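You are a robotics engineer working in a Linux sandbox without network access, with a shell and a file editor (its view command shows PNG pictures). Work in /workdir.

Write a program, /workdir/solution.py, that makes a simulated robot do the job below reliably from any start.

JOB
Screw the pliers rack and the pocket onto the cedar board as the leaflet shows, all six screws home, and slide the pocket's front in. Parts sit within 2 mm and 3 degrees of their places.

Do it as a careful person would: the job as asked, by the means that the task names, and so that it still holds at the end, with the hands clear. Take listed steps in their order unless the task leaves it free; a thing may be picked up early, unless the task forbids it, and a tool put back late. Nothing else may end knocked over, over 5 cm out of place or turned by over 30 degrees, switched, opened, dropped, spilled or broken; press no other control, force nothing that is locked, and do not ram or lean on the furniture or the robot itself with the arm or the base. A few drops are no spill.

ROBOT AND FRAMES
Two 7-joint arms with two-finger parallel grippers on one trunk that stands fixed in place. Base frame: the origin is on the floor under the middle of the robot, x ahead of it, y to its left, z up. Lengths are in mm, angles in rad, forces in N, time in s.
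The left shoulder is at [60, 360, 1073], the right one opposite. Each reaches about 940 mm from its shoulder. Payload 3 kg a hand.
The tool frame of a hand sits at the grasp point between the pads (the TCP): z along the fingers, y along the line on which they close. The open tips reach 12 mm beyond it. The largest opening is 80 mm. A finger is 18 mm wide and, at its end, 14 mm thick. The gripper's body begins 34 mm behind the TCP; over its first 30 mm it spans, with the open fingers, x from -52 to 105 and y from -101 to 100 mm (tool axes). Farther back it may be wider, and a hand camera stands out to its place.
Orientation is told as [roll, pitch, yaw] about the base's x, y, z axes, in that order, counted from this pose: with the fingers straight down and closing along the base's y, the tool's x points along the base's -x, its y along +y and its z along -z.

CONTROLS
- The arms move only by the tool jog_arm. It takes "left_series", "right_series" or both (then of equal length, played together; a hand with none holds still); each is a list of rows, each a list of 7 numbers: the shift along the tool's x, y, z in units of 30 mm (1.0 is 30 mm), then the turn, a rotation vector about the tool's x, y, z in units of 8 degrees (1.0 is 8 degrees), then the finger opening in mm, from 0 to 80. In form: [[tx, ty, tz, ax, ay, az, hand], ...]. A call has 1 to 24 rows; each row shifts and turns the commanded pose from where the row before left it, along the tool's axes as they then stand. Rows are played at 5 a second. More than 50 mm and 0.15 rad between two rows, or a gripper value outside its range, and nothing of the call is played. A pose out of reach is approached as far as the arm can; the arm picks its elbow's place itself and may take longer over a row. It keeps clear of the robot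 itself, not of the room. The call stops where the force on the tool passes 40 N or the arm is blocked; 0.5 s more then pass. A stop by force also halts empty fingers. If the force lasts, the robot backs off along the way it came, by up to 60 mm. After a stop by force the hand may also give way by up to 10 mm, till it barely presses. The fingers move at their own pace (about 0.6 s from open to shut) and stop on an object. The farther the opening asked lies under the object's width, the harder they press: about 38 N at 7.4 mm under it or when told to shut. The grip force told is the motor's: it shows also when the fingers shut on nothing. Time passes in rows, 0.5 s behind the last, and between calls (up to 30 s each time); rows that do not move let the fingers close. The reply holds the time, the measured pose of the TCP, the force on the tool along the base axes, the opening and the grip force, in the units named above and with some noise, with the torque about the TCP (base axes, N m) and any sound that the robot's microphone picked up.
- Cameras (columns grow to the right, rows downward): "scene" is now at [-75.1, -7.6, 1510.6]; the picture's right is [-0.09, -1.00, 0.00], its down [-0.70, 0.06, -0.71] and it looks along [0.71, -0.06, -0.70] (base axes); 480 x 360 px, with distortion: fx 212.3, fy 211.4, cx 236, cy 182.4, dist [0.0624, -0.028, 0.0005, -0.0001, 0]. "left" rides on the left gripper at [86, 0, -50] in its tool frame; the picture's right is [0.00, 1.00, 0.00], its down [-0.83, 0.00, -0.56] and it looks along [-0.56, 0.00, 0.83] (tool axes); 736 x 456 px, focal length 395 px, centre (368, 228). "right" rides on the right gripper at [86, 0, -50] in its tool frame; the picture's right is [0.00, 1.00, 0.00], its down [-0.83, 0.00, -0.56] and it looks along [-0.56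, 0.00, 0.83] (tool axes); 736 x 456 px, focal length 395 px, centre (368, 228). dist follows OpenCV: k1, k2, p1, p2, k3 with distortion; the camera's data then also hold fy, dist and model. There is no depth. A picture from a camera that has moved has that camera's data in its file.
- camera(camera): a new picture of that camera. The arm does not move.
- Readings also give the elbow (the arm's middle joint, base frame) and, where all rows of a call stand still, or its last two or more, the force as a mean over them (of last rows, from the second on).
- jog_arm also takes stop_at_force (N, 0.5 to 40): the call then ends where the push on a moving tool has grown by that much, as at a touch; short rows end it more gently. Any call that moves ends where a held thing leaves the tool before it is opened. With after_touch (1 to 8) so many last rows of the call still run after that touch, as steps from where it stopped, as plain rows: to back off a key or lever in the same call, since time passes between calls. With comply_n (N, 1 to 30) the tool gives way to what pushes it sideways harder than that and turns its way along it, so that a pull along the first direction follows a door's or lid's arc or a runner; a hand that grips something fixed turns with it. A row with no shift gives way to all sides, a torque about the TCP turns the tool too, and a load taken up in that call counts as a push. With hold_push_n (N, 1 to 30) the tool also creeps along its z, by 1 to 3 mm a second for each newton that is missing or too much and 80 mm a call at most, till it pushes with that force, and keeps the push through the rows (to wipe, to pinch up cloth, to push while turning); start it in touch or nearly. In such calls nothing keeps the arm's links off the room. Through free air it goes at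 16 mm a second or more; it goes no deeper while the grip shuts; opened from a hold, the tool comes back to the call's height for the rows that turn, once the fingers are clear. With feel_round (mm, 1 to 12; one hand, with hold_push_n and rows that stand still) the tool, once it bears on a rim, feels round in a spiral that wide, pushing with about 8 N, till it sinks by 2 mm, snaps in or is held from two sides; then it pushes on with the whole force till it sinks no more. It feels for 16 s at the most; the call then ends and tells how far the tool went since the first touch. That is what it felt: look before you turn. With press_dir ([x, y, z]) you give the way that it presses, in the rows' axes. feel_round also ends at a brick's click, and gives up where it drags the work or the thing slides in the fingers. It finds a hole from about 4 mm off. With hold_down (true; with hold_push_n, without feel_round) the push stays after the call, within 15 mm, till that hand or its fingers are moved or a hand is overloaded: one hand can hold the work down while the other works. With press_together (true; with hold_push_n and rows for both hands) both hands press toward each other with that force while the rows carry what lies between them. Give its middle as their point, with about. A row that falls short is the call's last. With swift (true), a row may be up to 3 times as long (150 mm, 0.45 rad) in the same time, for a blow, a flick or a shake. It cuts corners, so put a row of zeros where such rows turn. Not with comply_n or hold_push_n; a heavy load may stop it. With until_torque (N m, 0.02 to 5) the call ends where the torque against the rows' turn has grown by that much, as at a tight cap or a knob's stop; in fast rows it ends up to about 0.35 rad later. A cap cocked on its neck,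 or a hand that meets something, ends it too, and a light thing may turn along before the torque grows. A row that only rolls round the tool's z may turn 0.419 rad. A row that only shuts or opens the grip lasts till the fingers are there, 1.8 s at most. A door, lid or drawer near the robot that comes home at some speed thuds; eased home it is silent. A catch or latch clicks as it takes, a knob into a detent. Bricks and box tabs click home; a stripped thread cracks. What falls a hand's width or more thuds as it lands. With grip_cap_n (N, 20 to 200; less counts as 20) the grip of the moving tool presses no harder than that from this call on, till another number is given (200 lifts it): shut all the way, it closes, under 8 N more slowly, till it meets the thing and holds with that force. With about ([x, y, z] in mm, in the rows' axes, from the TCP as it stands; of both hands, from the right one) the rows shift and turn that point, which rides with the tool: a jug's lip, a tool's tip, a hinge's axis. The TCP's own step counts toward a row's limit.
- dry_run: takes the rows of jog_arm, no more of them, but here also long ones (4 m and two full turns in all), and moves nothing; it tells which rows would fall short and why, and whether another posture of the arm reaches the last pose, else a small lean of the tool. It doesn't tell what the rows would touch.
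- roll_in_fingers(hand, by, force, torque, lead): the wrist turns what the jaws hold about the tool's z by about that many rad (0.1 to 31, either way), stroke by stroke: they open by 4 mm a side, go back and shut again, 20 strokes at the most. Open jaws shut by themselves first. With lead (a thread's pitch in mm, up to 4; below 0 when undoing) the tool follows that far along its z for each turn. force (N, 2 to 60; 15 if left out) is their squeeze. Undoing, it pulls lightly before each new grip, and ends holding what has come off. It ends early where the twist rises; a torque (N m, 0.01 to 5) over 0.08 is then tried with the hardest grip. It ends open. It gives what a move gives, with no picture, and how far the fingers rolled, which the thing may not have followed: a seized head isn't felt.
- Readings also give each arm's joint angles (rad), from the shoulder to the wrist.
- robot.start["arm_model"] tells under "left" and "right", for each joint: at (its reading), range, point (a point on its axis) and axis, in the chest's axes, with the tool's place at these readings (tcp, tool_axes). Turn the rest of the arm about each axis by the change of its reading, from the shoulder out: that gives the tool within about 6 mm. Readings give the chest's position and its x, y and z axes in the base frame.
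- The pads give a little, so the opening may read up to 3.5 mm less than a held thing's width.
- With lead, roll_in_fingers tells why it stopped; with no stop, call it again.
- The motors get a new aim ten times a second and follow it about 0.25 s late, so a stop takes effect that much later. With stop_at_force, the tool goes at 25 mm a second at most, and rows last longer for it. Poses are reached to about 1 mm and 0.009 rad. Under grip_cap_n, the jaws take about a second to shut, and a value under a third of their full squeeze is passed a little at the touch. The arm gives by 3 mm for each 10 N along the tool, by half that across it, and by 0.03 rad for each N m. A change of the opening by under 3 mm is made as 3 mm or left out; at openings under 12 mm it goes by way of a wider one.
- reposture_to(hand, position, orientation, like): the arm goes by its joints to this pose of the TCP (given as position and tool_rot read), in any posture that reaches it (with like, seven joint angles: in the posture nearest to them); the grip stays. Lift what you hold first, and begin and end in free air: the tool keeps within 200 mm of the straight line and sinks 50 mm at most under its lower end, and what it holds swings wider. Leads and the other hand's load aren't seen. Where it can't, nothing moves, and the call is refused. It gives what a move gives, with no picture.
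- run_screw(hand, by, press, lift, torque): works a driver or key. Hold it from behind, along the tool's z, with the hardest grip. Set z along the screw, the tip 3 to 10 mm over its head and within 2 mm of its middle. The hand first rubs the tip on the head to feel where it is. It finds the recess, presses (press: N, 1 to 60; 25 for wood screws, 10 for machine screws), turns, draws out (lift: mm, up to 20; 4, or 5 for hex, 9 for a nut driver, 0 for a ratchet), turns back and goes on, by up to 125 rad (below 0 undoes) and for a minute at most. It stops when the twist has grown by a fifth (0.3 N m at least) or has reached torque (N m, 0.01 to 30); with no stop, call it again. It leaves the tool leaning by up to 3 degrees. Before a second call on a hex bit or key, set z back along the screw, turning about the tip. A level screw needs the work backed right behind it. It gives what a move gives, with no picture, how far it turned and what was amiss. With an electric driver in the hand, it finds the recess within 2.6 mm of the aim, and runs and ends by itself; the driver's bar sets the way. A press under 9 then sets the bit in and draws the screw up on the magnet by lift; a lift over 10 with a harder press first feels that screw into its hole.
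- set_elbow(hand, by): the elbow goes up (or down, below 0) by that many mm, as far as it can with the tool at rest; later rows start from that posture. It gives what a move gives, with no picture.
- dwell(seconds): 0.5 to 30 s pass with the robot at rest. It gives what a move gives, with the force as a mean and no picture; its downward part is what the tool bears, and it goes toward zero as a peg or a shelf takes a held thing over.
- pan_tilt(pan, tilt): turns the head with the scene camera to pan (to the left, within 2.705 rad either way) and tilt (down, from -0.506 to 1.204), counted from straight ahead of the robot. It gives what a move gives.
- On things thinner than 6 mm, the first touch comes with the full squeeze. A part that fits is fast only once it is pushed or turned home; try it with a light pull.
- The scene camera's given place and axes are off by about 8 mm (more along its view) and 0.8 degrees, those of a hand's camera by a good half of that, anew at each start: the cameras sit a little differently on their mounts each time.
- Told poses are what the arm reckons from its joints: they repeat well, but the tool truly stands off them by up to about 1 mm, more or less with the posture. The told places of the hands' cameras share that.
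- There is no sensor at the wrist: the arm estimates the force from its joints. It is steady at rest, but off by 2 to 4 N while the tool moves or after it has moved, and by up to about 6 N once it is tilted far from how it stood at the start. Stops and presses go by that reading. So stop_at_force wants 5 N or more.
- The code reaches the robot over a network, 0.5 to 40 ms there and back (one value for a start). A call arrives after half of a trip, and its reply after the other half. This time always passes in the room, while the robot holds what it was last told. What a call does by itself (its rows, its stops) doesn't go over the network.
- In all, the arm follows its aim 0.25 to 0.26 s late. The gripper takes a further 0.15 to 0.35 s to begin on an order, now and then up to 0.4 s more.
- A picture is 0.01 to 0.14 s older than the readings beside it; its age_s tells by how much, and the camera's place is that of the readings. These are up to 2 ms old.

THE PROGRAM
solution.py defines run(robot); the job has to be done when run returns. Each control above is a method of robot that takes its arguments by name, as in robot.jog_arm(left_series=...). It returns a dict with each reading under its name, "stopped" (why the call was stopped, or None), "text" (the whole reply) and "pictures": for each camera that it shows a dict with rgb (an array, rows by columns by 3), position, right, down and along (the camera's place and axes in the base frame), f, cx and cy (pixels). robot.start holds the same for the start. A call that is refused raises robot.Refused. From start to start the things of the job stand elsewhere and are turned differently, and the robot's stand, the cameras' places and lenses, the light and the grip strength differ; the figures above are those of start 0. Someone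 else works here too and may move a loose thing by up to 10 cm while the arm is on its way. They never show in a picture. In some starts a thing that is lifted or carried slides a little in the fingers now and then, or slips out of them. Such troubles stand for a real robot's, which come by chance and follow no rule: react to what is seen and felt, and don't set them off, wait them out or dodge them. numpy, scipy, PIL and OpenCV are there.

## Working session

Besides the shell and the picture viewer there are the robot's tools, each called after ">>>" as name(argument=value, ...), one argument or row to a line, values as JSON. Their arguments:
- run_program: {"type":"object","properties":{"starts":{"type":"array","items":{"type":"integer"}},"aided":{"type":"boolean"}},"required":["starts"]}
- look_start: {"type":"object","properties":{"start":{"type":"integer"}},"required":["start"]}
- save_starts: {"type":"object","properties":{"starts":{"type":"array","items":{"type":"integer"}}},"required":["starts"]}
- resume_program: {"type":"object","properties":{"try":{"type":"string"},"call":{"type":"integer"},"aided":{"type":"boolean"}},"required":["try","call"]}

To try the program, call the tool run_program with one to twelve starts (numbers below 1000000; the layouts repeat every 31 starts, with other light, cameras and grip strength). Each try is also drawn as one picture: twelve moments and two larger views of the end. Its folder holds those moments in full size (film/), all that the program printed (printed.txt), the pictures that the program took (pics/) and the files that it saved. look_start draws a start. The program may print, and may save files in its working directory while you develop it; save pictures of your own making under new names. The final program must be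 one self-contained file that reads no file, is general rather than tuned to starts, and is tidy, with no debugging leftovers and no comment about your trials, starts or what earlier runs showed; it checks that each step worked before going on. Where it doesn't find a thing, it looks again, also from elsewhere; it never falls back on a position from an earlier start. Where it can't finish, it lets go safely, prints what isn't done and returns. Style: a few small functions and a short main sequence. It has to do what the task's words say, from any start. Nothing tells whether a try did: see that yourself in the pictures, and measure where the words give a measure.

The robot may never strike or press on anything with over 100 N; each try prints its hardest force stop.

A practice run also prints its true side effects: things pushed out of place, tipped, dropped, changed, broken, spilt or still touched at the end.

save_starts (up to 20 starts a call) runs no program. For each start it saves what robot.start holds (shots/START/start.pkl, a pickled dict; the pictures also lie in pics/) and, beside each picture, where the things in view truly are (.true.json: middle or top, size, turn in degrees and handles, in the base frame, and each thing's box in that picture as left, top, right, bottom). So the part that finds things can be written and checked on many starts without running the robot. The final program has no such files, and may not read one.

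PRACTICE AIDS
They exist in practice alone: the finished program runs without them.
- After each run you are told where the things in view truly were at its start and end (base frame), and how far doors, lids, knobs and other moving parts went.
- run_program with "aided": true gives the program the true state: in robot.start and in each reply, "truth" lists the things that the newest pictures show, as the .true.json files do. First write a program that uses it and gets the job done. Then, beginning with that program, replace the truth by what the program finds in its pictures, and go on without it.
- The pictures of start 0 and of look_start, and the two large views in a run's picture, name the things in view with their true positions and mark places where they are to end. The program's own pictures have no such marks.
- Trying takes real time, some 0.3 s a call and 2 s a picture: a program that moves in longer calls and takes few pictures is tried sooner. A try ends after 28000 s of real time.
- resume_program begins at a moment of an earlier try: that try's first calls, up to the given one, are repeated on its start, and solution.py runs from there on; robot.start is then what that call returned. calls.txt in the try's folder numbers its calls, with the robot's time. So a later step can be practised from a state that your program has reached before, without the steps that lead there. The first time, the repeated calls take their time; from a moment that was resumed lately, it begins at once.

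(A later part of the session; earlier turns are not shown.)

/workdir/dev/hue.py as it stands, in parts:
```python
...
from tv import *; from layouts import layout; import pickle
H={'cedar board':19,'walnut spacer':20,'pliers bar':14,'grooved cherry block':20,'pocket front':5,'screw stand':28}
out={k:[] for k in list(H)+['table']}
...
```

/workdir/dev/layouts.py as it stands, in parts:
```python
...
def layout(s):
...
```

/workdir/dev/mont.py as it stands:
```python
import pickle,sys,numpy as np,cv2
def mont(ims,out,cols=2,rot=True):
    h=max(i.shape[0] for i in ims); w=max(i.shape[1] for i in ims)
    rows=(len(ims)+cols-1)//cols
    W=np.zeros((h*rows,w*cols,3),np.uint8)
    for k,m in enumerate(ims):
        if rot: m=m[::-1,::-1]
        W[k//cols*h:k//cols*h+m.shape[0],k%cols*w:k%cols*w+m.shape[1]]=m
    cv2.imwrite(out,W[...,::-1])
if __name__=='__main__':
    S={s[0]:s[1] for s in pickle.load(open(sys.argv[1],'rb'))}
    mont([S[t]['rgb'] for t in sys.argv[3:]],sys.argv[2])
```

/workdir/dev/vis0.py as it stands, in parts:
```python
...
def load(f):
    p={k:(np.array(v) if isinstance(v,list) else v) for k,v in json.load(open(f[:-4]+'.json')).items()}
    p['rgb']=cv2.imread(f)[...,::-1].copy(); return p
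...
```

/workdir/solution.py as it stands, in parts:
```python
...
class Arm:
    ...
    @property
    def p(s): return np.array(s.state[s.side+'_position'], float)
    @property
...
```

View /workdir/pics/m.png

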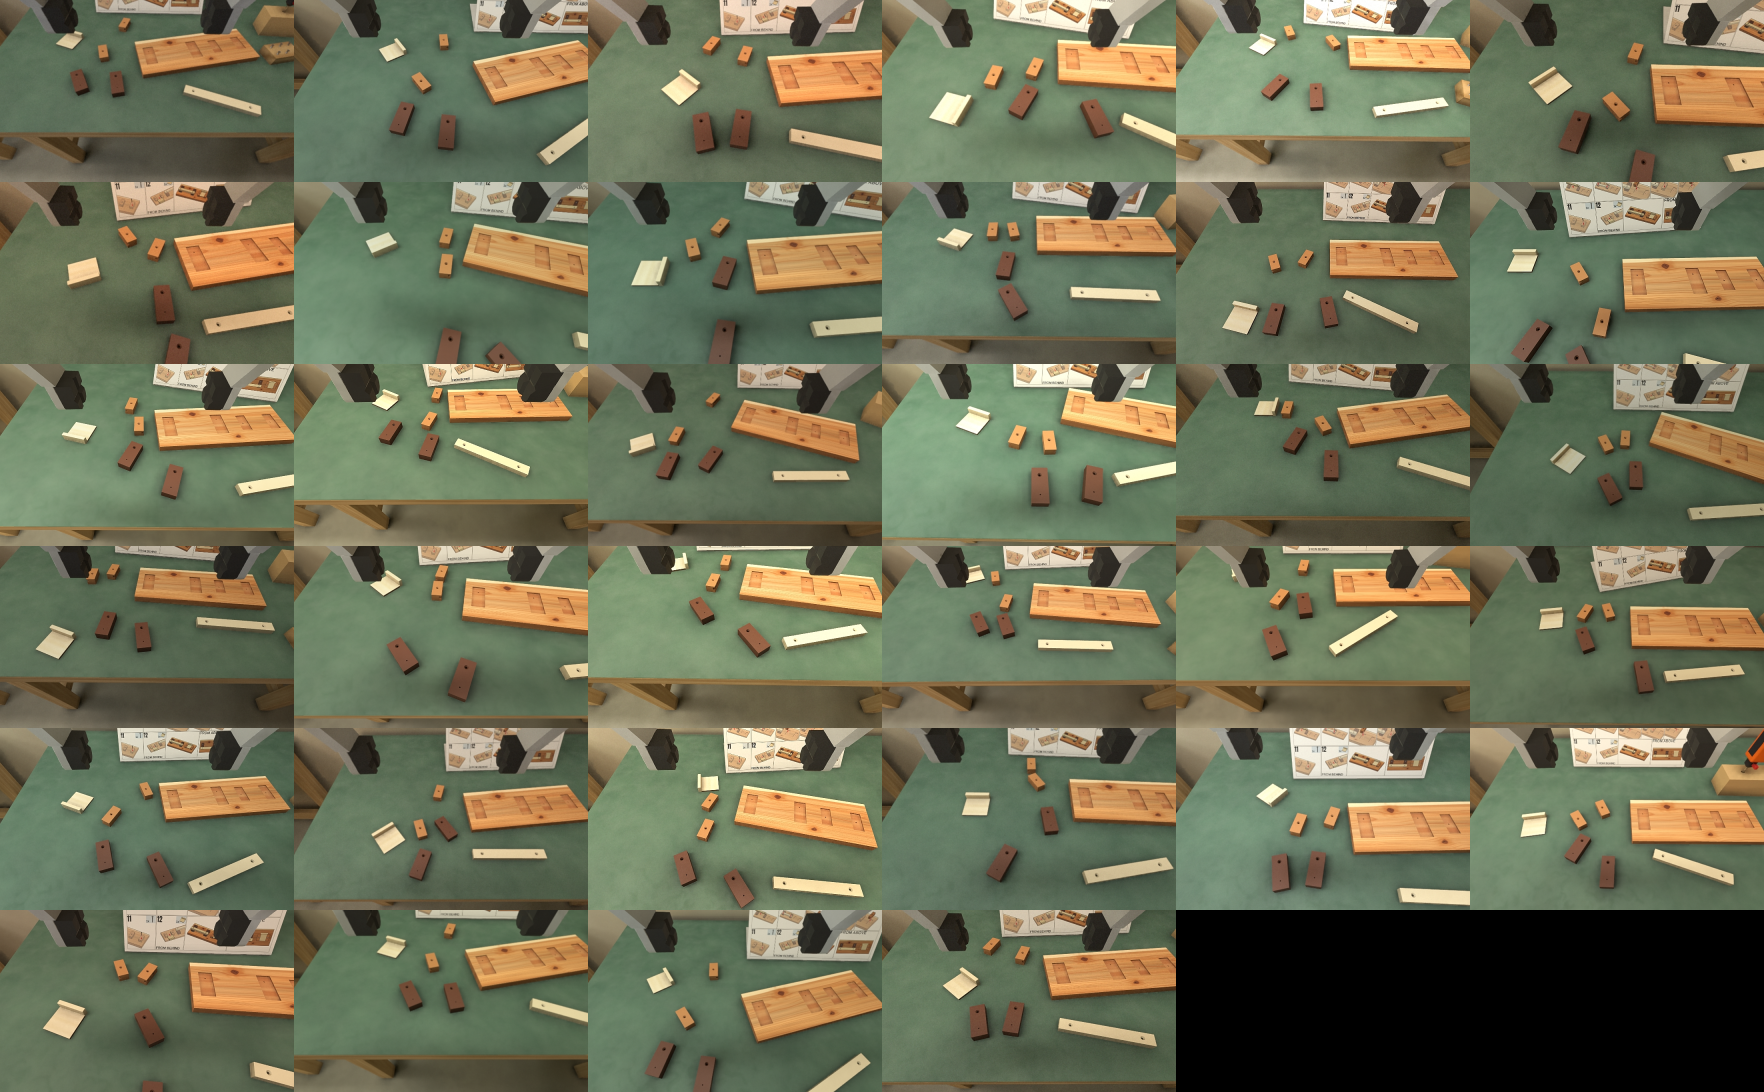

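```bash
cd /workdir; cp dev/p1.py dev/p1_old.py; cat > dev/p1.py <<'E'
"""Builds the holder board of the leaflet: pliers rack, pocket and the pocket's front.

Poses are 4x4 matrices in the base frame (mm, rad). A part's frame lies in the middle of its
underside with x along its length; the board's x runs from the rack to the pocket.
"""
import itertools

import cv2
import numpy as np
from numpy.linalg import inv, norm
from scipy.optimize import least_squares
from scipy.spatial import ConvexHull
from scipy.spatial.transform import Rotation

TABLE = 740.0
QUARTER = np.pi / 2
UP = np.array([0.0, 0.0, 1.0])
DOWN = np.diag([-1.0, 1.0, -1.0, 1.0])


class Setback(Exception):
    """A step has not worked."""


def require(condition, complaint):
    if not condition:
        raise Setback(complaint)


# ---------------------------------------------------------------- poses

def frame(x=0.0, y=0.0, z=0.0, yaw=0.0, pitch=0.0, roll=0.0):
    pose = np.eye(4)
    pose[:3, :3] = Rotation.from_euler('xyz', [roll, pitch, yaw]).as_matrix()
    pose[:3, 3] = x, y, z
    return pose


def hand_at(point, yaw=0.0, tilt=0.0):
    """Tool pose with the fingers down, turned by yaw and leaning forward by tilt."""
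    return frame(*point, yaw, -tilt) @ DOWN


def apply(pose, points):
    return np.asarray(points, float) @ pose[:3, :3].T + pose[:3, 3]


def raised(pose, height):
    return frame(z=height) @ pose


def yaw_of(pose):
    return np.arctan2(-pose[0, 1], pose[1, 1])


def wrap(angle):
    return (angle + np.pi) % (2 * np.pi) - np.pi


def apart(a, b):
    """Distance and angle between two poses."""
    return norm(a[:3, 3] - b[:3, 3]), Rotation.from_matrix(a[:3, :3].T @ b[:3, :3]).magnitude()


# ---------------------------------------------------------------- shapes of the things

def box(length, width, top, x=0.0, y=0.0, bottom=0.0):
    return np.array([[x - length / 2, y - width / 2, bottom], [x + length / 2, y + width / 2, top]])


def corners(solid):
    return np.array(list(itertools.product(*solid.T)))


def outline(solid):
    return [(a, b) for a, b in itertools.combinations(corners(solid), 2) if (a != b).sum() == 1]


def circle(x, z, radius):
    points = [(x + radius * np.cos(a), radius * np.sin(a), z) for a in np.linspace(0, 2 * np.pi, 17)]
    return list(zip(points, points[1:]))


class Shape:
    """A thing's edges as points with directions, the boxes it fills, and the tint of its upper face."""

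    def __init__(self, name, solids, lines, tint=None, spacing=3.0, face=None, mark=None):
        self.name, self.solids, self.tint, self.mark = name, solids, tint, mark
        self.bounds = np.array([np.min(solids, axis=(0, 1)), np.max(solids, axis=(0, 1))])
        self.size = self.bounds[1] - self.bounds[0]
        self.face = self.bounds[1, 2] if face is None else face
        points, directions = [], []
        for a, b in np.array(lines, float):
            count = max(1, int(norm(b - a) / spacing))
            points += [a + (b - a) * (i + 0.5) / count for i in range(count)]
            directions += [(b - a) / norm(b - a)] * count
        self.points, self.directions = np.array(points), np.array(directions)


def plain_shape(name, solid, tint, holes=()):
    rims = [line for x in holes for line in circle(x, solid[1, 2], 4.2)]
    return Shape(name, [solid], outline(solid) + rims, tint, mark=Shape(name, [solid], rims) if holes else None)


def board_shape():
    recesses = [box(33, 73, 19, x, bottom=16) for x in (-145, -5)]
    recesses += [box(27, 57, 19, x, bottom=16) for x in (66, 146)]
    solids = [box(360, 140, 16)]
    for low, high in recesses:
        x, width = (low[0] + high[0]) / 2, high[0] - low[0]
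        solids += [box(width + 8, 4, 19, x, y) for y in (low[1] - 2, high[1] + 2)]
        solids += [box(4, 2 * high[1], 19, side) for side in (low[0] - 2, high[0] + 2)]
    solids += [box(360, 30, 19, y=y) for y in (-55, 55)] + [box(16, 140, 19, x) for x in (-172, 172)]
    lines = [line for solid in [box(360, 140, 19)] + recesses for line in outline(solid)]
    return Shape('board', solids, lines, REDWOOD, spacing=5.0)


def block_shape():
    """The groove runs along the side toward -y."""
    body, groove = box(56, 26, 20), box(56, 6.3, 15.8, y=-9.85, bottom=9.2)
    solids = [box(56, 26, 9.2), box(56, 26, 20, bottom=15.8), box(56, 19.7, 20, y=3.15)]
    notch = [(a, b) for a, b in outline(groove) if a[1] > -12 or a[2] == b[2]]
    lips = Shape('groove', [body], [((-24, -13, z), (24, -13, z)) for z in (9.2, 15.8)])
    return Shape('grooved block', solids, outline(body) + notch + circle(0, 20, 4.2), REDWOOD, 2.0, mark=lips)


def front_shape():
    plate, lip = box(56, 65, 5, x=-5), box(10, 65, 20, x=28)
    return Shape('pocket front', [plate, lip], outline(plate) + outline(lip), PALE, face=5)


def driver_shape():
    """The electric driver from its tip up, with the red end of its bar toward -x."""
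    body, bar = box(42, 42, 220, bottom=112), box(14, 8, 106, x=-22, bottom=98)
    flanks = [((-16.5, y, 118), (-16.5, y, 214)) for y in (-20.8, 20.8)]
    foot = [((-20.3, -15, 114.5), (-20.3, 15, 114.5))]
    return Shape('driver', [body + [[2, 2, 2], [-2, -2, 0]], bar], flanks + foot + outline(bar), spacing=2.0)


# Tints against the table's colour, as logarithms: red over green, green over blue, and red alone.
REDWOOD, WALNUT, PALE, TAN = (0.53, 0.27, 0.75), (0.57, 0.04, 0.15), (0.23, -0.04, 0.85), (0.39, 0.15, 0.65)
STEEL = (0.17, -0.2, 0.6)

BOARD, BLOCK, FRONT, DRIVER = board_shape(), block_shape(), front_shape(), driver_shape()
SPACER = plain_shape('spacer', box(72, 32, 20), WALNUT, holes=[20])
BAR = plain_shape('pliers bar', box(186, 24, 14), PALE, holes=[-70, 70])
STAND = plain_shape('screw stand', box(90, 60, 28), TAN)
HOLDER = plain_shape('tool block', box(190, 70, 70), TAN)
HEAD = Shape('screw', [box(5, 5, 0, bottom=-1)], circle(0, 0, 4.0), STEEL)
PILOTS = np.array([[-145, 20, 16], [-5, 20, 16], [66, 0, 16], [146, 0, 16]], float)


class Thing:
    """A thing of the job. It rides on its carrier (the board, a hand) if it has one."""

    def __init__(self, shape, pose, carrier=None):
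        self.shape = shape
        self.put(pose, carrier)

    def put(self, pose, carrier=None):
        self.carrier, self.local = carrier, pose if carrier is None else inv(carrier.pose) @ pose

    @property
    def pose(self):
        return self.local if self.carrier is None else self.carrier.pose @ self.local

    @property
    def middle(self):
        return apply(self.pose, self.shape.bounds.mean(0))

    @property
    def points(self):
        return apply(self.pose, self.shape.points)

    def distance(self, points):
        """How far these points lie outside its footprint (below 0 inside)."""
        low, high = self.shape.bounds[:, :2]
        local = apply(inv(self.pose), points)[..., :2]
        beyond = np.maximum(low - local, local - high)
        return norm(beyond.clip(0), axis=-1) + beyond.max(-1).clip(None, 0)

    def gap(self, other):
        return min(self.distance(other.points).min(), other.distance(self.points).min())


# ---------------------------------------------------------------- pictures

def nominal_mount():
    mount, lean = np.eye(4), np.arctan2(0.5613, 0.8277)
    mount[:3] = [[0, -np.cos(lean), -np.sin(lean), 86], [1, 0, 0, 0], [0, -np.sin(lean), np.cos(lean), -50]]
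    return mount


def told_tool(picture):
    """The tool pose that goes with the camera place told in a picture."""
    camera = frame(*picture['position'])
    camera[:3, :3] = Rotation.from_matrix(np.column_stack([picture[k] for k in ('right', 'down', 'along')])).as_matrix()
    return camera @ inv(nominal_mount())


def table_colour(picture):
    """The colour of the green table top in a picture that shows much of it."""
    rgb = cv2.blur(np.asarray(picture['rgb'], np.float32), (5, 5)) + 6
    redness = np.log(rgb[..., 0] / rgb[..., 1])
    return np.median(rgb[redness < np.percentile(redness, 10) + 0.06], axis=0)


class View:
    """A picture of a hand's camera. The fingers and the known things hide parts of it."""

    def __init__(self, picture, arm, things):
        self.arm, self.tool, self.things, self.focal = arm, arm.pose, things, picture['f']
        self.centre = np.array([picture['cx'], picture['cy']]) - 0.5
        self.image = cv2.GaussianBlur(np.asarray(picture['rgb'], np.float32), (0, 0), 0.7)
        self.fingers = [box(24, 34, 14, y=side * (arm.opening / 2 + 15), bottom=-40) for side in (-1, 1)]

    @property
    def camera(self):
        return self.tool @ self.arm.mount

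    def project(self, points):
        local = apply(inv(self.camera), points)
        return self.centre + self.focal * local[..., :2] / np.maximum(local[..., 2:], 1.0)

    def on_plane(self, pixels, height):
        """The points at that height which these pixels show."""
        flat = (np.asarray(pixels, float) - self.centre) / self.focal
        rays = np.concatenate([flat, np.ones_like(flat[..., :1])], -1) @ self.camera[:3, :3].T
        return self.camera[:3, 3] + rays * (height - self.camera[2, 3]) / np.minimum(rays[..., 2:], -0.05)

    def sample(self, pixels):
        pixels = pixels.astype(np.float32)
        return cv2.remap(self.image, pixels[..., 0], pixels[..., 1], cv2.INTER_LINEAR, borderMode=cv2.BORDER_REPLICATE)

    def tints(self, points):
        """The tints at a grid of points."""
        logs = np.log((self.sample(self.project(points)) + 6) / self.arm.table_colour)
        return np.dstack([-np.diff(logs), logs[..., 0]])

    def likeness(self, points, tint):
        return np.exp(-(((self.tints(points) - tint) / [0.14, 0.18, 0.6]) ** 2).sum(-1))

    def shows(self, points, thing=None, own=()):
        """Which points lie in the picture with nothing in front of them; own stands in for thing."""
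        pixels = self.project(points)
        seen = np.all((pixels > 4) & (pixels < np.array(self.image.shape[1::-1]) - 5), axis=-1)
        others = [(other.pose, other.shape.solids) for other in self.things if other is not thing]
        for pose, solids in [(self.tool, self.fingers), *others, *own]:
            eye = apply(inv(pose), self.camera[:3, 3])
            rays = apply(inv(pose), points) - eye + 1e-9
            for low, high in solids:
                a, b = (low + 0.2 - eye) / rays, (high - 0.2 - eye) / rays
                seen &= np.minimum(a, b).max(-1).clip(0) > np.minimum(np.maximum(a, b).min(-1), 1)
        return seen


def grid(pose, half, step):
    """Points of the plane z = 0 of pose, in rows along its x."""
    x, y = np.meshgrid(*[step * np.arange(-(h // step), h // step + 1) for h in np.broadcast_to(half, 2)], indexing='ij')
    return apply(pose, np.dstack([x, y, 0 * x]))


def edge_profiles(view, thing, pose, free, reach, shape=None):
    """For each visible edge point: the contrast along its normal, and how a change of pose shifts it."""
    shape = shape or thing.shape
    seen = view.shows(apply(pose, shape.points), thing, [(pose, shape.solids)])
    require(seen.sum() >= 10, f'the {shape.name} is not in view')
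    points = shape.points[seen]
    pixels = view.project(apply(pose, points))
    along = view.project(apply(pose, points + 0.5 * shape.directions[seen])) - pixels
    normals = along[:, ::-1] * [-1, 1] / (norm(along, axis=1, keepdims=True) + 1e-9)
    units = {name: 1.0 if name in 'xyz' else 2 / shape.size.max() for name in free}
    middle = frame(*shape.bounds.mean(0))

    def changed(change):
        return pose @ middle @ frame(**{n: c * units[n] for n, c in zip(free, change)}) @ inv(middle)

    shifts = np.stack([((view.project(apply(changed(0.1 * e), points)) - pixels) * normals).sum(1) / 0.1
                       for e in np.eye(len(free))], axis=1)
    span = int(2 * min(np.abs(shifts).sum(1).max() * reach, 150)) + 10
    line = pixels[:, None] + normals[:, None] * (np.arange(-span, span + 1) / 2)[:, None]
    colour = sum(view.sample(line + side * normals[:, None, ::-1] * [-1, 1]) for side in (-1, 0, 1)) / 3
    slope = norm(colour[:, 2:] - colour[:, :-2], axis=2)
    return slope / (norm(colour[:, span], axis=1, keepdims=True) + 60), shifts, changed


def search_pose(view, thing, pose, free, reach):
    """The pose, within reach (mm), at which the most edges of the thing meet contrast."""
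    contrast, shifts, changed = edge_profiles(view, thing, pose, free, reach)
    count = int(np.clip(reach * np.abs(shifts).max() / 1.5, 3, 12))
    width = max(1.0, reach * np.abs(shifts).max() / count)
    merit = cv2.dilate(contrast / (contrast + 0.04), np.ones((1, 2 * int(width / 1.5) + 1)))
    merit = cv2.GaussianBlur(merit, (0, 1), width)
    changes = np.array(list(itertools.product(np.linspace(-reach, reach, 2 * count + 1), repeat=len(free))), np.float32)
    some = np.arange(0, len(shifts), 1 + len(shifts) // 220)
    columns = (2 * changes @ shifts[some].T.astype(np.float32) + merit.shape[1] / 2).astype(np.int32)
    return changed(changes[merit[some, columns.clip(0, merit.shape[1] - 1)].sum(1).argmax()])


def refine_pose(view, thing, pose, free, window):
    """One least-squares step onto the nearest edges; also gives the share of edge points that met one."""
    contrast, shifts, changed = edge_profiles(view, thing, pose, free, 0)
    offsets = (np.arange(contrast.shape[1]) - contrast.shape[1] // 2) / 2
    left, mid, right = contrast[:, :-2], contrast[:, 1:-1], contrast[:, 2:]
    peaks = (mid >= left) & (mid > right) & (np.abs(offsets[1:-1]) <= window)
    best = (mid * peaks / (1 + (offsets[1:-1] / window) ** 2)).argmax(1)
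    left, mid, right, peaks = (a[np.arange(len(best)), best] for a in (left, mid, right, peaks))
    gaps = offsets[1:-1][best] + peaks * (right - left) / 4 / (2 * mid - left - right + 1e-9)
    trust, change = peaks * mid / (mid + 0.04), np.zeros(len(free))
    for _ in range(6):
        weights = trust / (1 + ((gaps - shifts @ change) / (window / 3)) ** 2)
        change = np.linalg.solve((shifts.T * weights) @ shifts + 0.3 * np.eye(len(free)), shifts.T @ (weights * gaps))
    return changed(change), np.mean(peaks & (mid > 0.018) & (np.abs(gaps - shifts @ change) < 1.0))


FLAT = ('x', 'y', 'yaw')
ANYHOW = ('x', 'y', 'z', 'yaw', 'pitch', 'roll')


def fit(view, thing, reach=4.0, free=FLAT, fine=None, start=None):
    """Lays the thing's edges onto the picture. Gives the pose and the match (0 to 1)."""
    pose = thing.pose if start is None else start
    try:
        while reach > 1.0:
            pose = search_pose(view, thing, pose, free, reach)
            reach /= 3.5
        for window in (3.0, 2.0, 1.5):
            pose, match = refine_pose(view, thing, pose, fine or free, window)
    except Setback:
        return pose, 0.0
    return pose, match


def tint_match(view, thing, pose):
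    """How well the visible upper face of the thing, at that pose, has its tint."""
    shape = thing.shape
    points = grid(pose @ frame(z=shape.face), 0.4 * shape.size[:2], shape.size[1] / 8)
    seen = view.shows(points, thing)
    return view.likeness(points, shape.tint)[seen].mean() if seen.any() else 0.0


def patches(view, shape, table):
    """Poses on the table at which a patch has the shape's tint and size, the best first."""
    step = max(2.5, shape.size[1] / 12)
    points = grid(frame(760, view.tool[1, 3], TABLE + shape.face), (260, 480), step)
    likeness = view.likeness(points, shape.tint) * view.shows(points) * (table.margin(points) > -20)
    spread = grid(np.eye(4), norm(shape.size[:2]) / 2 + 5 * step, step)
    yaws, scores = np.linspace(-np.pi, 0, 36, endpoint=False), []
    for yaw in yaws:
        distance = Thing(shape, frame(yaw=yaw)).distance(spread) / step
        inside, around = (0.5 - distance).clip(0, 1), (distance > 1) & (distance < 4)
        scores.append(cv2.filter2D(likeness, -1, inside / inside.sum() - around / around.sum(),
                                   borderType=cv2.BORDER_CONSTANT))
    score, turn = np.max(scores, axis=0), np.argmax(scores, axis=0)
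    peaks = np.argwhere((score > 0.25) & (score == cv2.dilate(score, np.ones((11, 11)))))
    return [(score[i, j], frame(*points[i, j, :2], TABLE, yaws[turn[i, j]]))
            for i, j in sorted(peaks, key=lambda peak: -score[tuple(peak)])[:4]]


def sightings(view, shape, table):
    """Things of this shape that the view shows on the table, each with its merit."""
    found = []
    for score, pose in patches(view, shape, table):
        thing = Thing(shape, pose)
        turns = range(4) if shape is FRONT else (0, 2)
        pose, match = max((fit(view, thing, 10, start=pose @ frame(yaw=QUARTER * k)) for k in turns), key=lambda f: f[1])
        if match > 0.45 and tint_match(view, thing, pose) > 0.3:
            found.append((score + match, Thing(shape, pose)))
    return found


class Table:
    """The part of the table top that has been seen."""

    def __init__(self, views):
        seen = []
        for view in views:
            points = grid(frame(750, 0, TABLE), (350, 800), 8)
            green = (view.likeness(points, (0, 0, -0.1)) > 0.35) & view.shows(points)
            green = cv2.morphologyEx(green.astype(np.uint8), cv2.MORPH_OPEN, np.ones((4, 4)))
            _, labels, stats, _ = cv2.connectedComponentsWithStats(green)
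            require(len(stats) > 1, 'the table is not in view')
            seen.append(points[labels == 1 + stats[1:, cv2.CC_STAT_AREA].argmax(), :2])
        self.edges = ConvexHull(np.vstack(seen)).equations

    def margin(self, points):
        """How far these points lie inside its edges."""
        return -(np.asarray(points)[..., :2] @ self.edges[:, :2].T + self.edges[:, 2]).max(-1)


def pilot_pixel(view, guess):
    """Where the picture shows a pilot hole, a dark dot near that point; None if there is none."""
    points = grid(frame(*guess), 7, 0.2)
    if not view.shows(points[::70, ::70] + 4 * UP).all():
        return None
    red = view.sample(view.project(points))[..., 0]
    smooth = cv2.GaussianBlur(np.log(red + 10), (0, 0), 5)
    xx, yy, xy = (cv2.Sobel(smooth, -1, *order)[14:-14, 14:-14] for order in ((2, 0), (0, 2), (1, 1)))
    hollow = (xx + yy) / 2 - np.hypot((xx - yy) / 2, xy)
    if hollow.max() < 0.006:
        return None
    i, j = np.unravel_index(hollow.argmax(), hollow.shape)
    patch, places = red[i:i + 29, j:j + 29], points[i:i + 29, j:j + 29]
    weights = (0.85 * np.median(patch) - patch).clip(1e-6) * (norm(places - places[14, 14], axis=-1) < 2.8)
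    return view.project(np.average(places.reshape(-1, 3), axis=0, weights=weights.ravel()))
E
cat > dev/p2.py <<'E'


# ---------------------------------------------------------------- arms

class Arm:
    """An arm with its gripper and hand camera."""

    def __init__(self, robot, side):
        self.robot, self.side, self.sign = robot, side, 1 if side == 'left' else -1
        self.shoulder = np.array([60.0, 360.0 * self.sign, 1073.0])
        self.grip, self.mount = 80.0, nominal_mount()
        self.note(robot.start)
        picture = robot.start['pictures'][side]
        self.camera_shift = frame(*(self.pose - told_tool(picture))[:3, 3])
        self.table_colour = table_colour(picture)

    def note(self, reply):
        roll, pitch, yaw = reply[f'{self.side}_tool_rot']
        self.pose = frame(*reply[f'{self.side}_position'], yaw, pitch, roll) @ DOWN
        self.opening, self.force = reply[f'{self.side}_opening'], np.array(reply[f'{self.side}_wrist_force'])
        return reply

    @property
    def height(self):
        return self.pose[2, 3]

    def bearing(self, point):
        return np.arctan2(*(point[:2] - self.shoulder[:2])[::-1])

    def twist(self, pose):
        """The hand's yaw against the arm's direction, as the wrist has to wind it."""
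        middle = -0.79 * self.sign
        return middle + wrap(yaw_of(pose) - self.bearing(pose[:3, 3]) - middle)

    def slack(self, pose):
        """How far (mm) the pose lies within the arm's reach."""
        wrist = apply(pose, [0, 0, -207]) - self.shoulder
        wound = abs(self.twist(pose) + 0.79 * self.sign)
        return min(715 - np.hypot(norm(wrist[:2]) - 88, wrist[2]), 200 * (2.7 - wound))

    def way(self, start, goal, count):
        """Poses from start to goal, the wrist turning the way round that it can."""
        ends = [[*pose[:3, 3], self.twist(pose) + self.bearing(pose[:3, 3]),
                 *Rotation.from_matrix((pose @ DOWN)[:3, :3]).as_euler('xyz')[1::-1]] for pose in (start, goal)]
        return [frame(*numbers) @ DOWN for numbers in np.linspace(*ends, count + 1)[1:]]

    def steps(self, start, goal, pace):
        angle = sum(apart(a, b)[1] for a, b in itertools.pairwise([start, *self.way(start, goal, 4)]))
        return 1 + int(max(apart(start, goal)[0] / pace, angle / min(0.13, pace / 100)))

    def rows(self, poses):
        changes = [inv(a) @ b for a, b in itertools.pairwise([self.pose, *poses])]
        return [[*(change[:3, 3] / 30).tolist(), *(Rotation.from_matrix(change[:3, :3]).as_rotvec(True) / 8).tolist(),
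                 float(self.grip)] for change in changes]

    def jog(self, rows, **options):
        """Plays rows; gives why they were stopped, if they were."""
        for first in range(0, len(rows), 24):
            reply = self.note(self.robot.jog_arm(**{f'{self.side}_series': rows[first:first + 24]}, **options))
            if reply['stopped']:
                return reply['stopped']
        return None

    def move(self, *goals, pace=40.0, **options):
        """Goes through these poses, pace mm a row, and comes to rest."""
        poses = [self.pose]
        for goal in goals:
            poses += self.way(poses[-1], goal, self.steps(poses[-1], goal, pace))
        stopped = self.jog(self.rows(poses[1:] + poses[-1:]), **options)
        require(not stopped, f'the {self.side} hand was stopped: {stopped}')

    def travel(self, goal, height):
        """Goes to a pose at no less than that height on the way."""
        over = [raised(pose, max(0, height - pose[2, 3])) for pose in (self.pose, goal)]
        self.move(*over, goal)
        if apart(self.pose, goal)[0] > 3:
            self.move(goal)
        require(apart(self.pose, goal)[0] < 6, f'the {self.side} hand does not get to its place')

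    def settle(self, goal, points, within):
        """Comes to a pose until these points (tool frame) lie that near their places, seen from above."""
        aim = goal
        for _ in range(10):
            self.move(raised(aim, 5), aim, pace=12)
            if norm((apply(self.pose, points) - apply(goal, points))[:, :2], axis=1).max() < within:
                break
            aim, within = self.way(goal, self.pose, 3)[0], within + 0.03

    def set_grip(self, opening):
        self.grip = opening
        self.jog(self.rows([self.pose] * (3 + int(abs(opening - self.opening) / 25))))

    def press(self, force, rows=3, **options):
        """Pushes straight down with that force."""
        down = (-self.pose[2, :3]).tolist()
        return self.jog(self.rows([self.pose] * rows), hold_push_n=force, press_dir=down, **options)

    def look(self, things):
        picture = self.robot.camera(camera=self.side)['pictures'][self.side]
        self.pose = self.camera_shift @ told_tool(picture)
        return View(picture, self, things)

    def sight(self, target, distance, yaw, tilt=0.0):
        """A pose in reach from which the camera looks at target."""
        for more, lean in itertools.product((0, 50, 100, 200), np.arange(tilt, tilt + 0.5, 0.05)):
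            pose = hand_at((0, 0, 0), yaw, lean)
            pose[:3, 3] = target - apply(pose @ self.mount, [0, 0, distance + more])
            if self.slack(pose) > 8 and pose[2, 3] > TABLE + 75:
                return pose
        raise Setback(f'the {self.side} camera cannot be brought to look there')
E
cat > dev/p3.py <<'E'


# ---------------------------------------------------------------- finding the things

WANTED = [BOARD, HOLDER, STAND, BAR, FRONT, SPACER, SPACER, BLOCK, BLOCK]
OUTLOOKS = [(500, 220, 1100), (540, 340, 1060), (560, 140, 1080), (420, 260, 1140)]


class Bench:
    """The robot's two arms and what is known of the table and the things on it."""

    def __init__(self, robot):
        self.robot, self.things, self.table = robot, [], None
        self.arms = self.left, self.right = Arm(robot, 'left'), Arm(robot, 'right')

    def all(self, shape):
        return [thing for thing in self.things if thing.shape is shape]

    def one(self, shape):
        return self.all(shape)[0]

    def missing(self):
        return [shape for i, shape in enumerate(WANTED) if len(self.all(shape)) <= WANTED[:i].count(shape)]


def move_both(bench, goals, pace=40.0, **options):
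    count = max(arm.steps(arm.pose, goal, pace) for arm, goal in zip(bench.arms, goals))
    series = {f'{arm.side}_series': arm.rows(arm.way(arm.pose, goal, count) + [goal])
              for arm, goal in zip(bench.arms, goals)}
    for first in range(0, count + 1, 24):
        reply = bench.robot.jog_arm(**{name: rows[first:first + 24] for name, rows in series.items()}, **options)
        for arm in bench.arms:
            arm.note(reply)
        require(not reply['stopped'], f'the hands were stopped: {reply["stopped"]}')


def add_sightings(bench, views):
    """Adds the things that are still missing and show in these views."""
    for shape in dict.fromkeys(bench.missing()):
        found = [sighting for view in views for sighting in sightings(view, shape, bench.table)]
        for _, thing in sorted(found, key=lambda sighting: -sighting[0]):
            if shape in bench.missing() and all(thing.gap(other) > -6 for other in bench.things):
                bench.things.append(thing)


def survey(bench):
    """Finds the table and all things of the job, from one outlook after another."""
    views = []
    for x, y, z in OUTLOOKS:
        move_both(bench, [hand_at((x, y * arm.sign, z)) for arm in bench.arms])
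        views += [arm.look(bench.things) for arm in bench.arms]
        bench.table = Table(views)
        add_sightings(bench, views[-2:])
        if not bench.missing():
            return
    raise Setback('not found: ' + ', '.join(shape.name for shape in bench.missing()))


def calibrate(bench, arm):
    """Works out how the hand's camera sits on its mount, from several looks at the pilot holes."""
    board = bench.one(BOARD)
    target = apply(board.pose, [-55 if arm is bench.left else 50, 10, 16])
    ahead, dots = (arm.bearing(target) + yaw_of(board.pose) + QUARTER) / 2, []
    for turn, distance, tilt in [(0, 340, -0.3), (0.8, 270, 0), (0, 270, 0.25), (-0.8, 270, 0), (0, 210, -0.2)]:
        arm.travel(arm.sight(target, distance, ahead + turn, tilt), 0)
        view = arm.look(bench.things)
        pose, match = fit(view, board, 14, fine=ANYHOW)
        pixels = [pilot_pixel(view, point) for point in apply(pose, PILOTS)] if match > 0.4 else []
        dots += [(view, hole, pixel) for hole, pixel in zip(PILOTS, pixels) if pixel is not None]
    require(len(dots) >= 10, 'the pilot holes of the board are not seen')
    start = board.pose

    def misses(numbers):
        arm.mount = nominal_mount() @ frame(*numbers[:3], *numbers[3:6] / 200)
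        board.put(start @ frame(*numbers[6:9], numbers[9] / 200))
        seen = [(view.on_plane(pixel, board.pose[2, 3] + hole[2]) - apply(board.pose, hole))[:2]
                for view, hole, pixel in dots]
        return np.concatenate([*seen, 0.02 * numbers[:6], 0.2 * numbers[8:9]])

    result = least_squares(misses, least_squares(misses, np.zeros(10), loss='soft_l1').x, loss='cauchy', f_scale=0.25)
    log('calib', arm.side, len(dots), result.x.round(2), np.percentile(np.abs(result.fun[:-7]), [50, 90, 100]).round(2))
    require(np.percentile(np.abs(misses(result.x)), 80) < 0.5, f'the looks of the {arm.side} camera do not agree')
    board.put(raised(board.pose, TABLE - board.pose[2, 3]))
E
cat > dev/build.sh <<'E'
#!/bin/bash
# build.sh MAIN : development build with logging
cd /workdir; cat dev/p1.py dev/p2.py dev/p3.py dev/p4.py dev/dbg.py $1 > solution.py 2>/dev/null; python3 -m py_compile solution.py
E
chmod +x dev/build.sh; touch dev/p4.py
cat > dev/dbg.py <<'E'


import pickle as _pickle
def log(*a): print(*a, flush=True)
def desc(T):
    return np.round(T[:3,3],1).tolist()+np.degrees(Rotation.from_matrix(T[:3,:3]).as_euler('xyz'))[::-1].round(2).tolist()
E
cat > dev/tv.py <<'E'
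import sys; sys.path.insert(0,'/workdir/dev')
import json,time,pickle,glob
for _p in ['p1','p2','p3','p4','dbg']: exec(compile(open(f'/workdir/dev/{_p}.py').read(),f'/workdir/dev/{_p}.py','exec'))
from mont import mont
def loadpic(f):
    p={k:(np.array(v) if isinstance(v,list) else v) for k,v in json.load(open(f[:-4]+'.json')).items()}
    p['rgb']=cv2.imread(f)[...,::-1].copy(); return p
class FA: pass
def mk(p,x=[0]*6,opening=80,things=(),tc=None):
    x=np.array(x,float); a=FA(); a.mount=nominal_mount()@frame(*x[:3],*x[3:6]/200); a.pose=told_tool(p); a.opening=opening
    a.table_colour=table_colour(p) if tc is None else tc
    return View(p,a,things)
def draw(v,items,s=1,crop=None):
    im=cv2.resize(v.image.clip(0,255).astype(np.uint8),None,fx=s,fy=s,interpolation=cv2.INTER_CUBIC)
    for t in items:
        P=t.points; P=P[v.shows(P,t,[(t.pose,t.shape.solids)])]
        for u in v.project(P): cv2.circle(im,tuple(((u+.5)*s*16-8).astype(int)),8,(0,255,255),-1,cv2.LINE_AA,4)
    if crop: im=im[crop[1]*s:crop[3]*s,crop[0]*s:crop[2]*s]
    return im
E
cat > dev/t_find.py <<'E'
from tv import *; from layouts import layout
NM={'board':'cedar board','spacer':'walnut spacer','pliers bar':'pliers bar','grooved block':'grooved cherry block','pocket front':'pocket front','screw stand':'screw stand'}
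for s in range(int(sys.argv[1]),int(sys.argv[2])):
    d=pickle.load(open(f'/workdir/shots/{s}/start.pkl','rb')); L=layout(s%31); t0=time.time()
    b=Bench.__new__(Bench); b.things=[]
    vs=[mk(d['pictures'][k],things=b.things) for k in ('left','right')]
    b.table=Table(vs); add_sightings(b,vs)
    o=[]
    for t in b.things:
        c=L.get(NM.get(t.shape.name),[])
        if not c: o.append(t.shape.name+str(desc(t.pose)[:4])); continue
        e=min((np.hypot(x-t.pose[0,3],y-t.pose[1,3]),a) for x,y,a in c)
        o.append(f'{t.shape.name[-5:]} {e[0]:.0f}/{np.degrees(wrap(yaw_of(t.pose)-np.radians(e[1]))):.0f}')
    print(s,f'{time.time()-t0:.1f}s',' '.join(o),'MISSING',[m.name for m in b.missing()],flush=True)
E
python3 --version; cd dev; (python3 t_find.py 0 17 > /tmp/a.txt 2>&1 &  python3 t_find.py 17 34 >/tmp/b.txt 2>&1; wait); cat /tmp/a.txt /tmp/b.txt
```

```text
Python 3.13.15
0 4.6s board 9/-1 stand 12/-1 s bar 9/-0 pacer 10/180 pacer 11/-180 block 11/-179 block 10/1 MISSING ['tool block', 'pocket front']
1 5.2s board 2/0 stand 7/1 s bar 13/0 front 2/90 pacer 1/180 pacer 1/180 block 4/179 block 0/-0 MISSING ['tool block']
2 5.5s board 4/-0 tool block[928.7, -298.3, 740.0, -78.99] stand 3/-0 s bar 12/-0 front 6/89 pacer 6/180 pacer 5/-180 block 9/180 block 10/0 MISSING []
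3 5.9s board 5/-0 tool block[900.2, -414.5, 740.0, -97.7] stand 3/-1 s bar 3/180 front 6/90 pacer 3/-180 pacer 2/180 block 3/0 block 5/-179 MISSING []
4 4.7s board 2/-1 stand 4/-0 s bar 3/-0 front 4/89 pacer 2/179 pacer 0/180 block 3/179 block 1/-180 MISSING ['tool block']
5 6.0s board 5/-0 tool block[759.4, -394.5, 740.0, 107.77] stand 3/-0 s bar 3/0 front 3/91 pacer 4/180 block 3/0 block 2/-179 MISSING ['spacer']
6 5.5s board 3/-0 tool block[826.1, -392.9, 740.0, -88.14] stand 5/-1 s bar 5/-0 front 4/91 pacer 5/179 pacer 5/-180 block 5/-1 block 6/1 MISSING []
7 3.2s stand 6/0 s bar 11/-0 front 6/89 pacer 6/180 block 6/-180 block 7/-180 MISSING ['board', 'tool block', 'spacer']
8 5.1s board 7/-1 stand 5/0 s bar 8/-1 front 2/89 pacer 3/180 pacer 4/179 block 2/179 block 2/-1 MISSING ['tool block']
9 5.6s board 6/-1 tool block[935.6, -354.8, 740.0, -79.45] stand 5/-0 s bar 6/-1 front 10/89 pacer 9/-180 pacer 8/-180 block 10/179 block 10/-179 MISSING []
10 4.5s board 2/-0 tool block[821.2, -405.7, 740.0, -74.34] stand 2/0 s bar 2/1 front 2/90 pacer 2/-180 pacer 2/-180 block 3/-179 block 2/0 MISSING []
11 5.3s board 4/0 tool block[852.2, -328.2, 740.0, -100.93] stand 13/-0 s bar 11/0 front 10/89 pacer 3/179 block 5/179 block 1/-1 MISSING ['spacer']
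12 5.7s board 7/-0 tool block[817.4, -386.7, 740.0, -97.66] stand 1/0 s bar 4/-0 front 7/89 pacer 4/180 pacer 4/180 block 12/180 block 8/-180 MISSING []
13 5.3s board 4/0 stand 2/-1 s bar 7/-0 front 2/90 pacer 5/180 pacer 4/180 block 3/-180 block 2/-180 MISSING ['tool block']
14 4.7s board 10/-0 tool block[749.1, -364.2, 740.0, -123.31] stand 4/-0 s bar 4/-1 front 10/90 pacer 8/-180 pacer 8/-180 block 10/-180 block 11/0 MISSING []
15 5.1s board 13/-0 stand 9/-0 s bar 10/-0 front 3/88 pacer 1/179 pacer 2/179 block 0/179 block 1/179 MISSING ['tool block']
16 4.7s board 7/-1 stand 9/-180 s bar 18/-0 front 6/90 pacer 5/180 pacer 4/180 block 5/-180 block 6/179 MISSING ['tool block']
17 5.3s board 5/-1 tool block[915.0, -359.8, 740.0, -70.57] stand 8/1 s bar 7/-1 front 5/90 pacer 5/179 pacer 5/179 block 5/179 block 5/-0 MISSING []
18 4.9s board 7/-0 tool block[847.3, -316.2, 740.0, -100.4] stand 8/-0 s bar 4/-1 front 7/90 pacer 6/-180 pacer 6/179 block 8/-0 block 9/180 MISSING []
19 5.3s board 6/0 tool block[878.0, -398.0, 740.0, -90.05] stand 4/180 s bar 4/0 front 6/90 pacer 4/-180 pacer 4/-180 block 7/-179 block 8/-180 MISSING []
20 5.5s board 7/0 tool block[904.6, -318.9, 740.0, -58.81] stand 5/0 s bar 8/-1 front 21/105 pacer 9/179 pacer 7/179 block 17/179 block 13/-1 MISSING []
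21 5.5s board 2/-1 tool block[744.0, -346.6, 740.0, -83.66] stand 4/-0 s bar 1/0 front 8/90 pacer 3/180 pacer 3/-179 block 7/-179 block 4/1 MISSING []
22 5.0s board 2/0 tool block[942.3, -251.9, 740.0, -101.34] stand 4/-0 s bar 4/0 front 510/169 pacer 2/-180 pacer 1/-180 block 1/-179 block 3/1 MISSING []
23 5.4s board 3/-1 tool block[779.3, -360.8, 740.0, -85.54] stand 3/-1 s bar 1/-1 front 5/89 pacer 3/179 pacer 5/179 block 5/180 block 5/180 MISSING []
24 5.3s board 1/-0 tool block[790.7, -356.8, 740.0, -83.16] stand 1/0 s bar 3/0 front 3/90 pacer 3/-180 pacer 2/180 block 2/-180 block 2/-180 MISSING []
25 4.8s board 4/-0 stand 13/1 s bar 10/-0 front 6/90 pacer 3/180 pacer 3/-180 block 4/180 block 7/-179 MISSING ['tool block']
26 5.4s board 3/-1 tool block[822.3, -313.0, 740.0, -123.31] stand 2/0 s bar 1/-0 front 2/90 pacer 2/-180 pacer 1/180 block 2/180 block 2/-0 MISSING []
27 5.0s board 2/0 tool block[859.0, -409.5, 740.0, -104.29] stand 7/-0 s bar 8/-0 front 5/90 pacer 1/-180 pacer 3/180 block 3/-179 block 2/-179 MISSING []
28 5.2s board 6/1 tool block[764.9, -304.6, 740.0, -80.17] stand 2/0 s bar 3/0 front 3/89 pacer 0/180 pacer 1/179 block 2/180 block 2/-180 MISSING []
29 4.3s board 3/1 stand 7/-0 s bar 3/-0 front 1/91 pacer 1/-179 pacer 13/180 block 2/-180 block 1/-180 MISSING ['tool block']
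30 5.0s board 4/0 stand 3/-1 s bar 2/-0 front 6/90 pacer 6/179 block 7/180 block 7/0 MISSING ['tool block', 'spacer']
31 4.5s board 6/0 tool block[895.8, -436.0, 740.0, -94.11] stand 4/0 s bar 5/-0 front 17/90 pacer 6/180 pacer 7/180 block 19/0 block 12/-180 MISSING []
32 5.1s board 1/0 stand 8/0 s bar 10/-0 front 4/90 pacer 2/-180 pacer 2/180 block 3/-180 block 3/-180 MISSING ['tool block']
33 5.0s board 4/0 stand 2/-0 s bar 5/-180 front 1/90 pacer 4/-180 pacer 3/-180 block 5/-180 block 4/1 MISSING ['tool block']
```

```bash
cd /workdir; cat > dev/m1.py <<'E'


def run(robot):
    bench = Bench(robot)
    try:
        survey(bench)
    except Setback as e: log('SETBACK', e)
    _pickle.dump([(t.shape.name,t.pose) for t in bench.things], open('survey.pkl','wb'))
    for arm in bench.arms:
        home = arm.pose
        calibrate(bench, arm)
        log(desc(bench.one(BOARD).pose))
        arm.travel(home, 0)
E
dev/build.sh dev/m1.py
```

```text
(no output)
```

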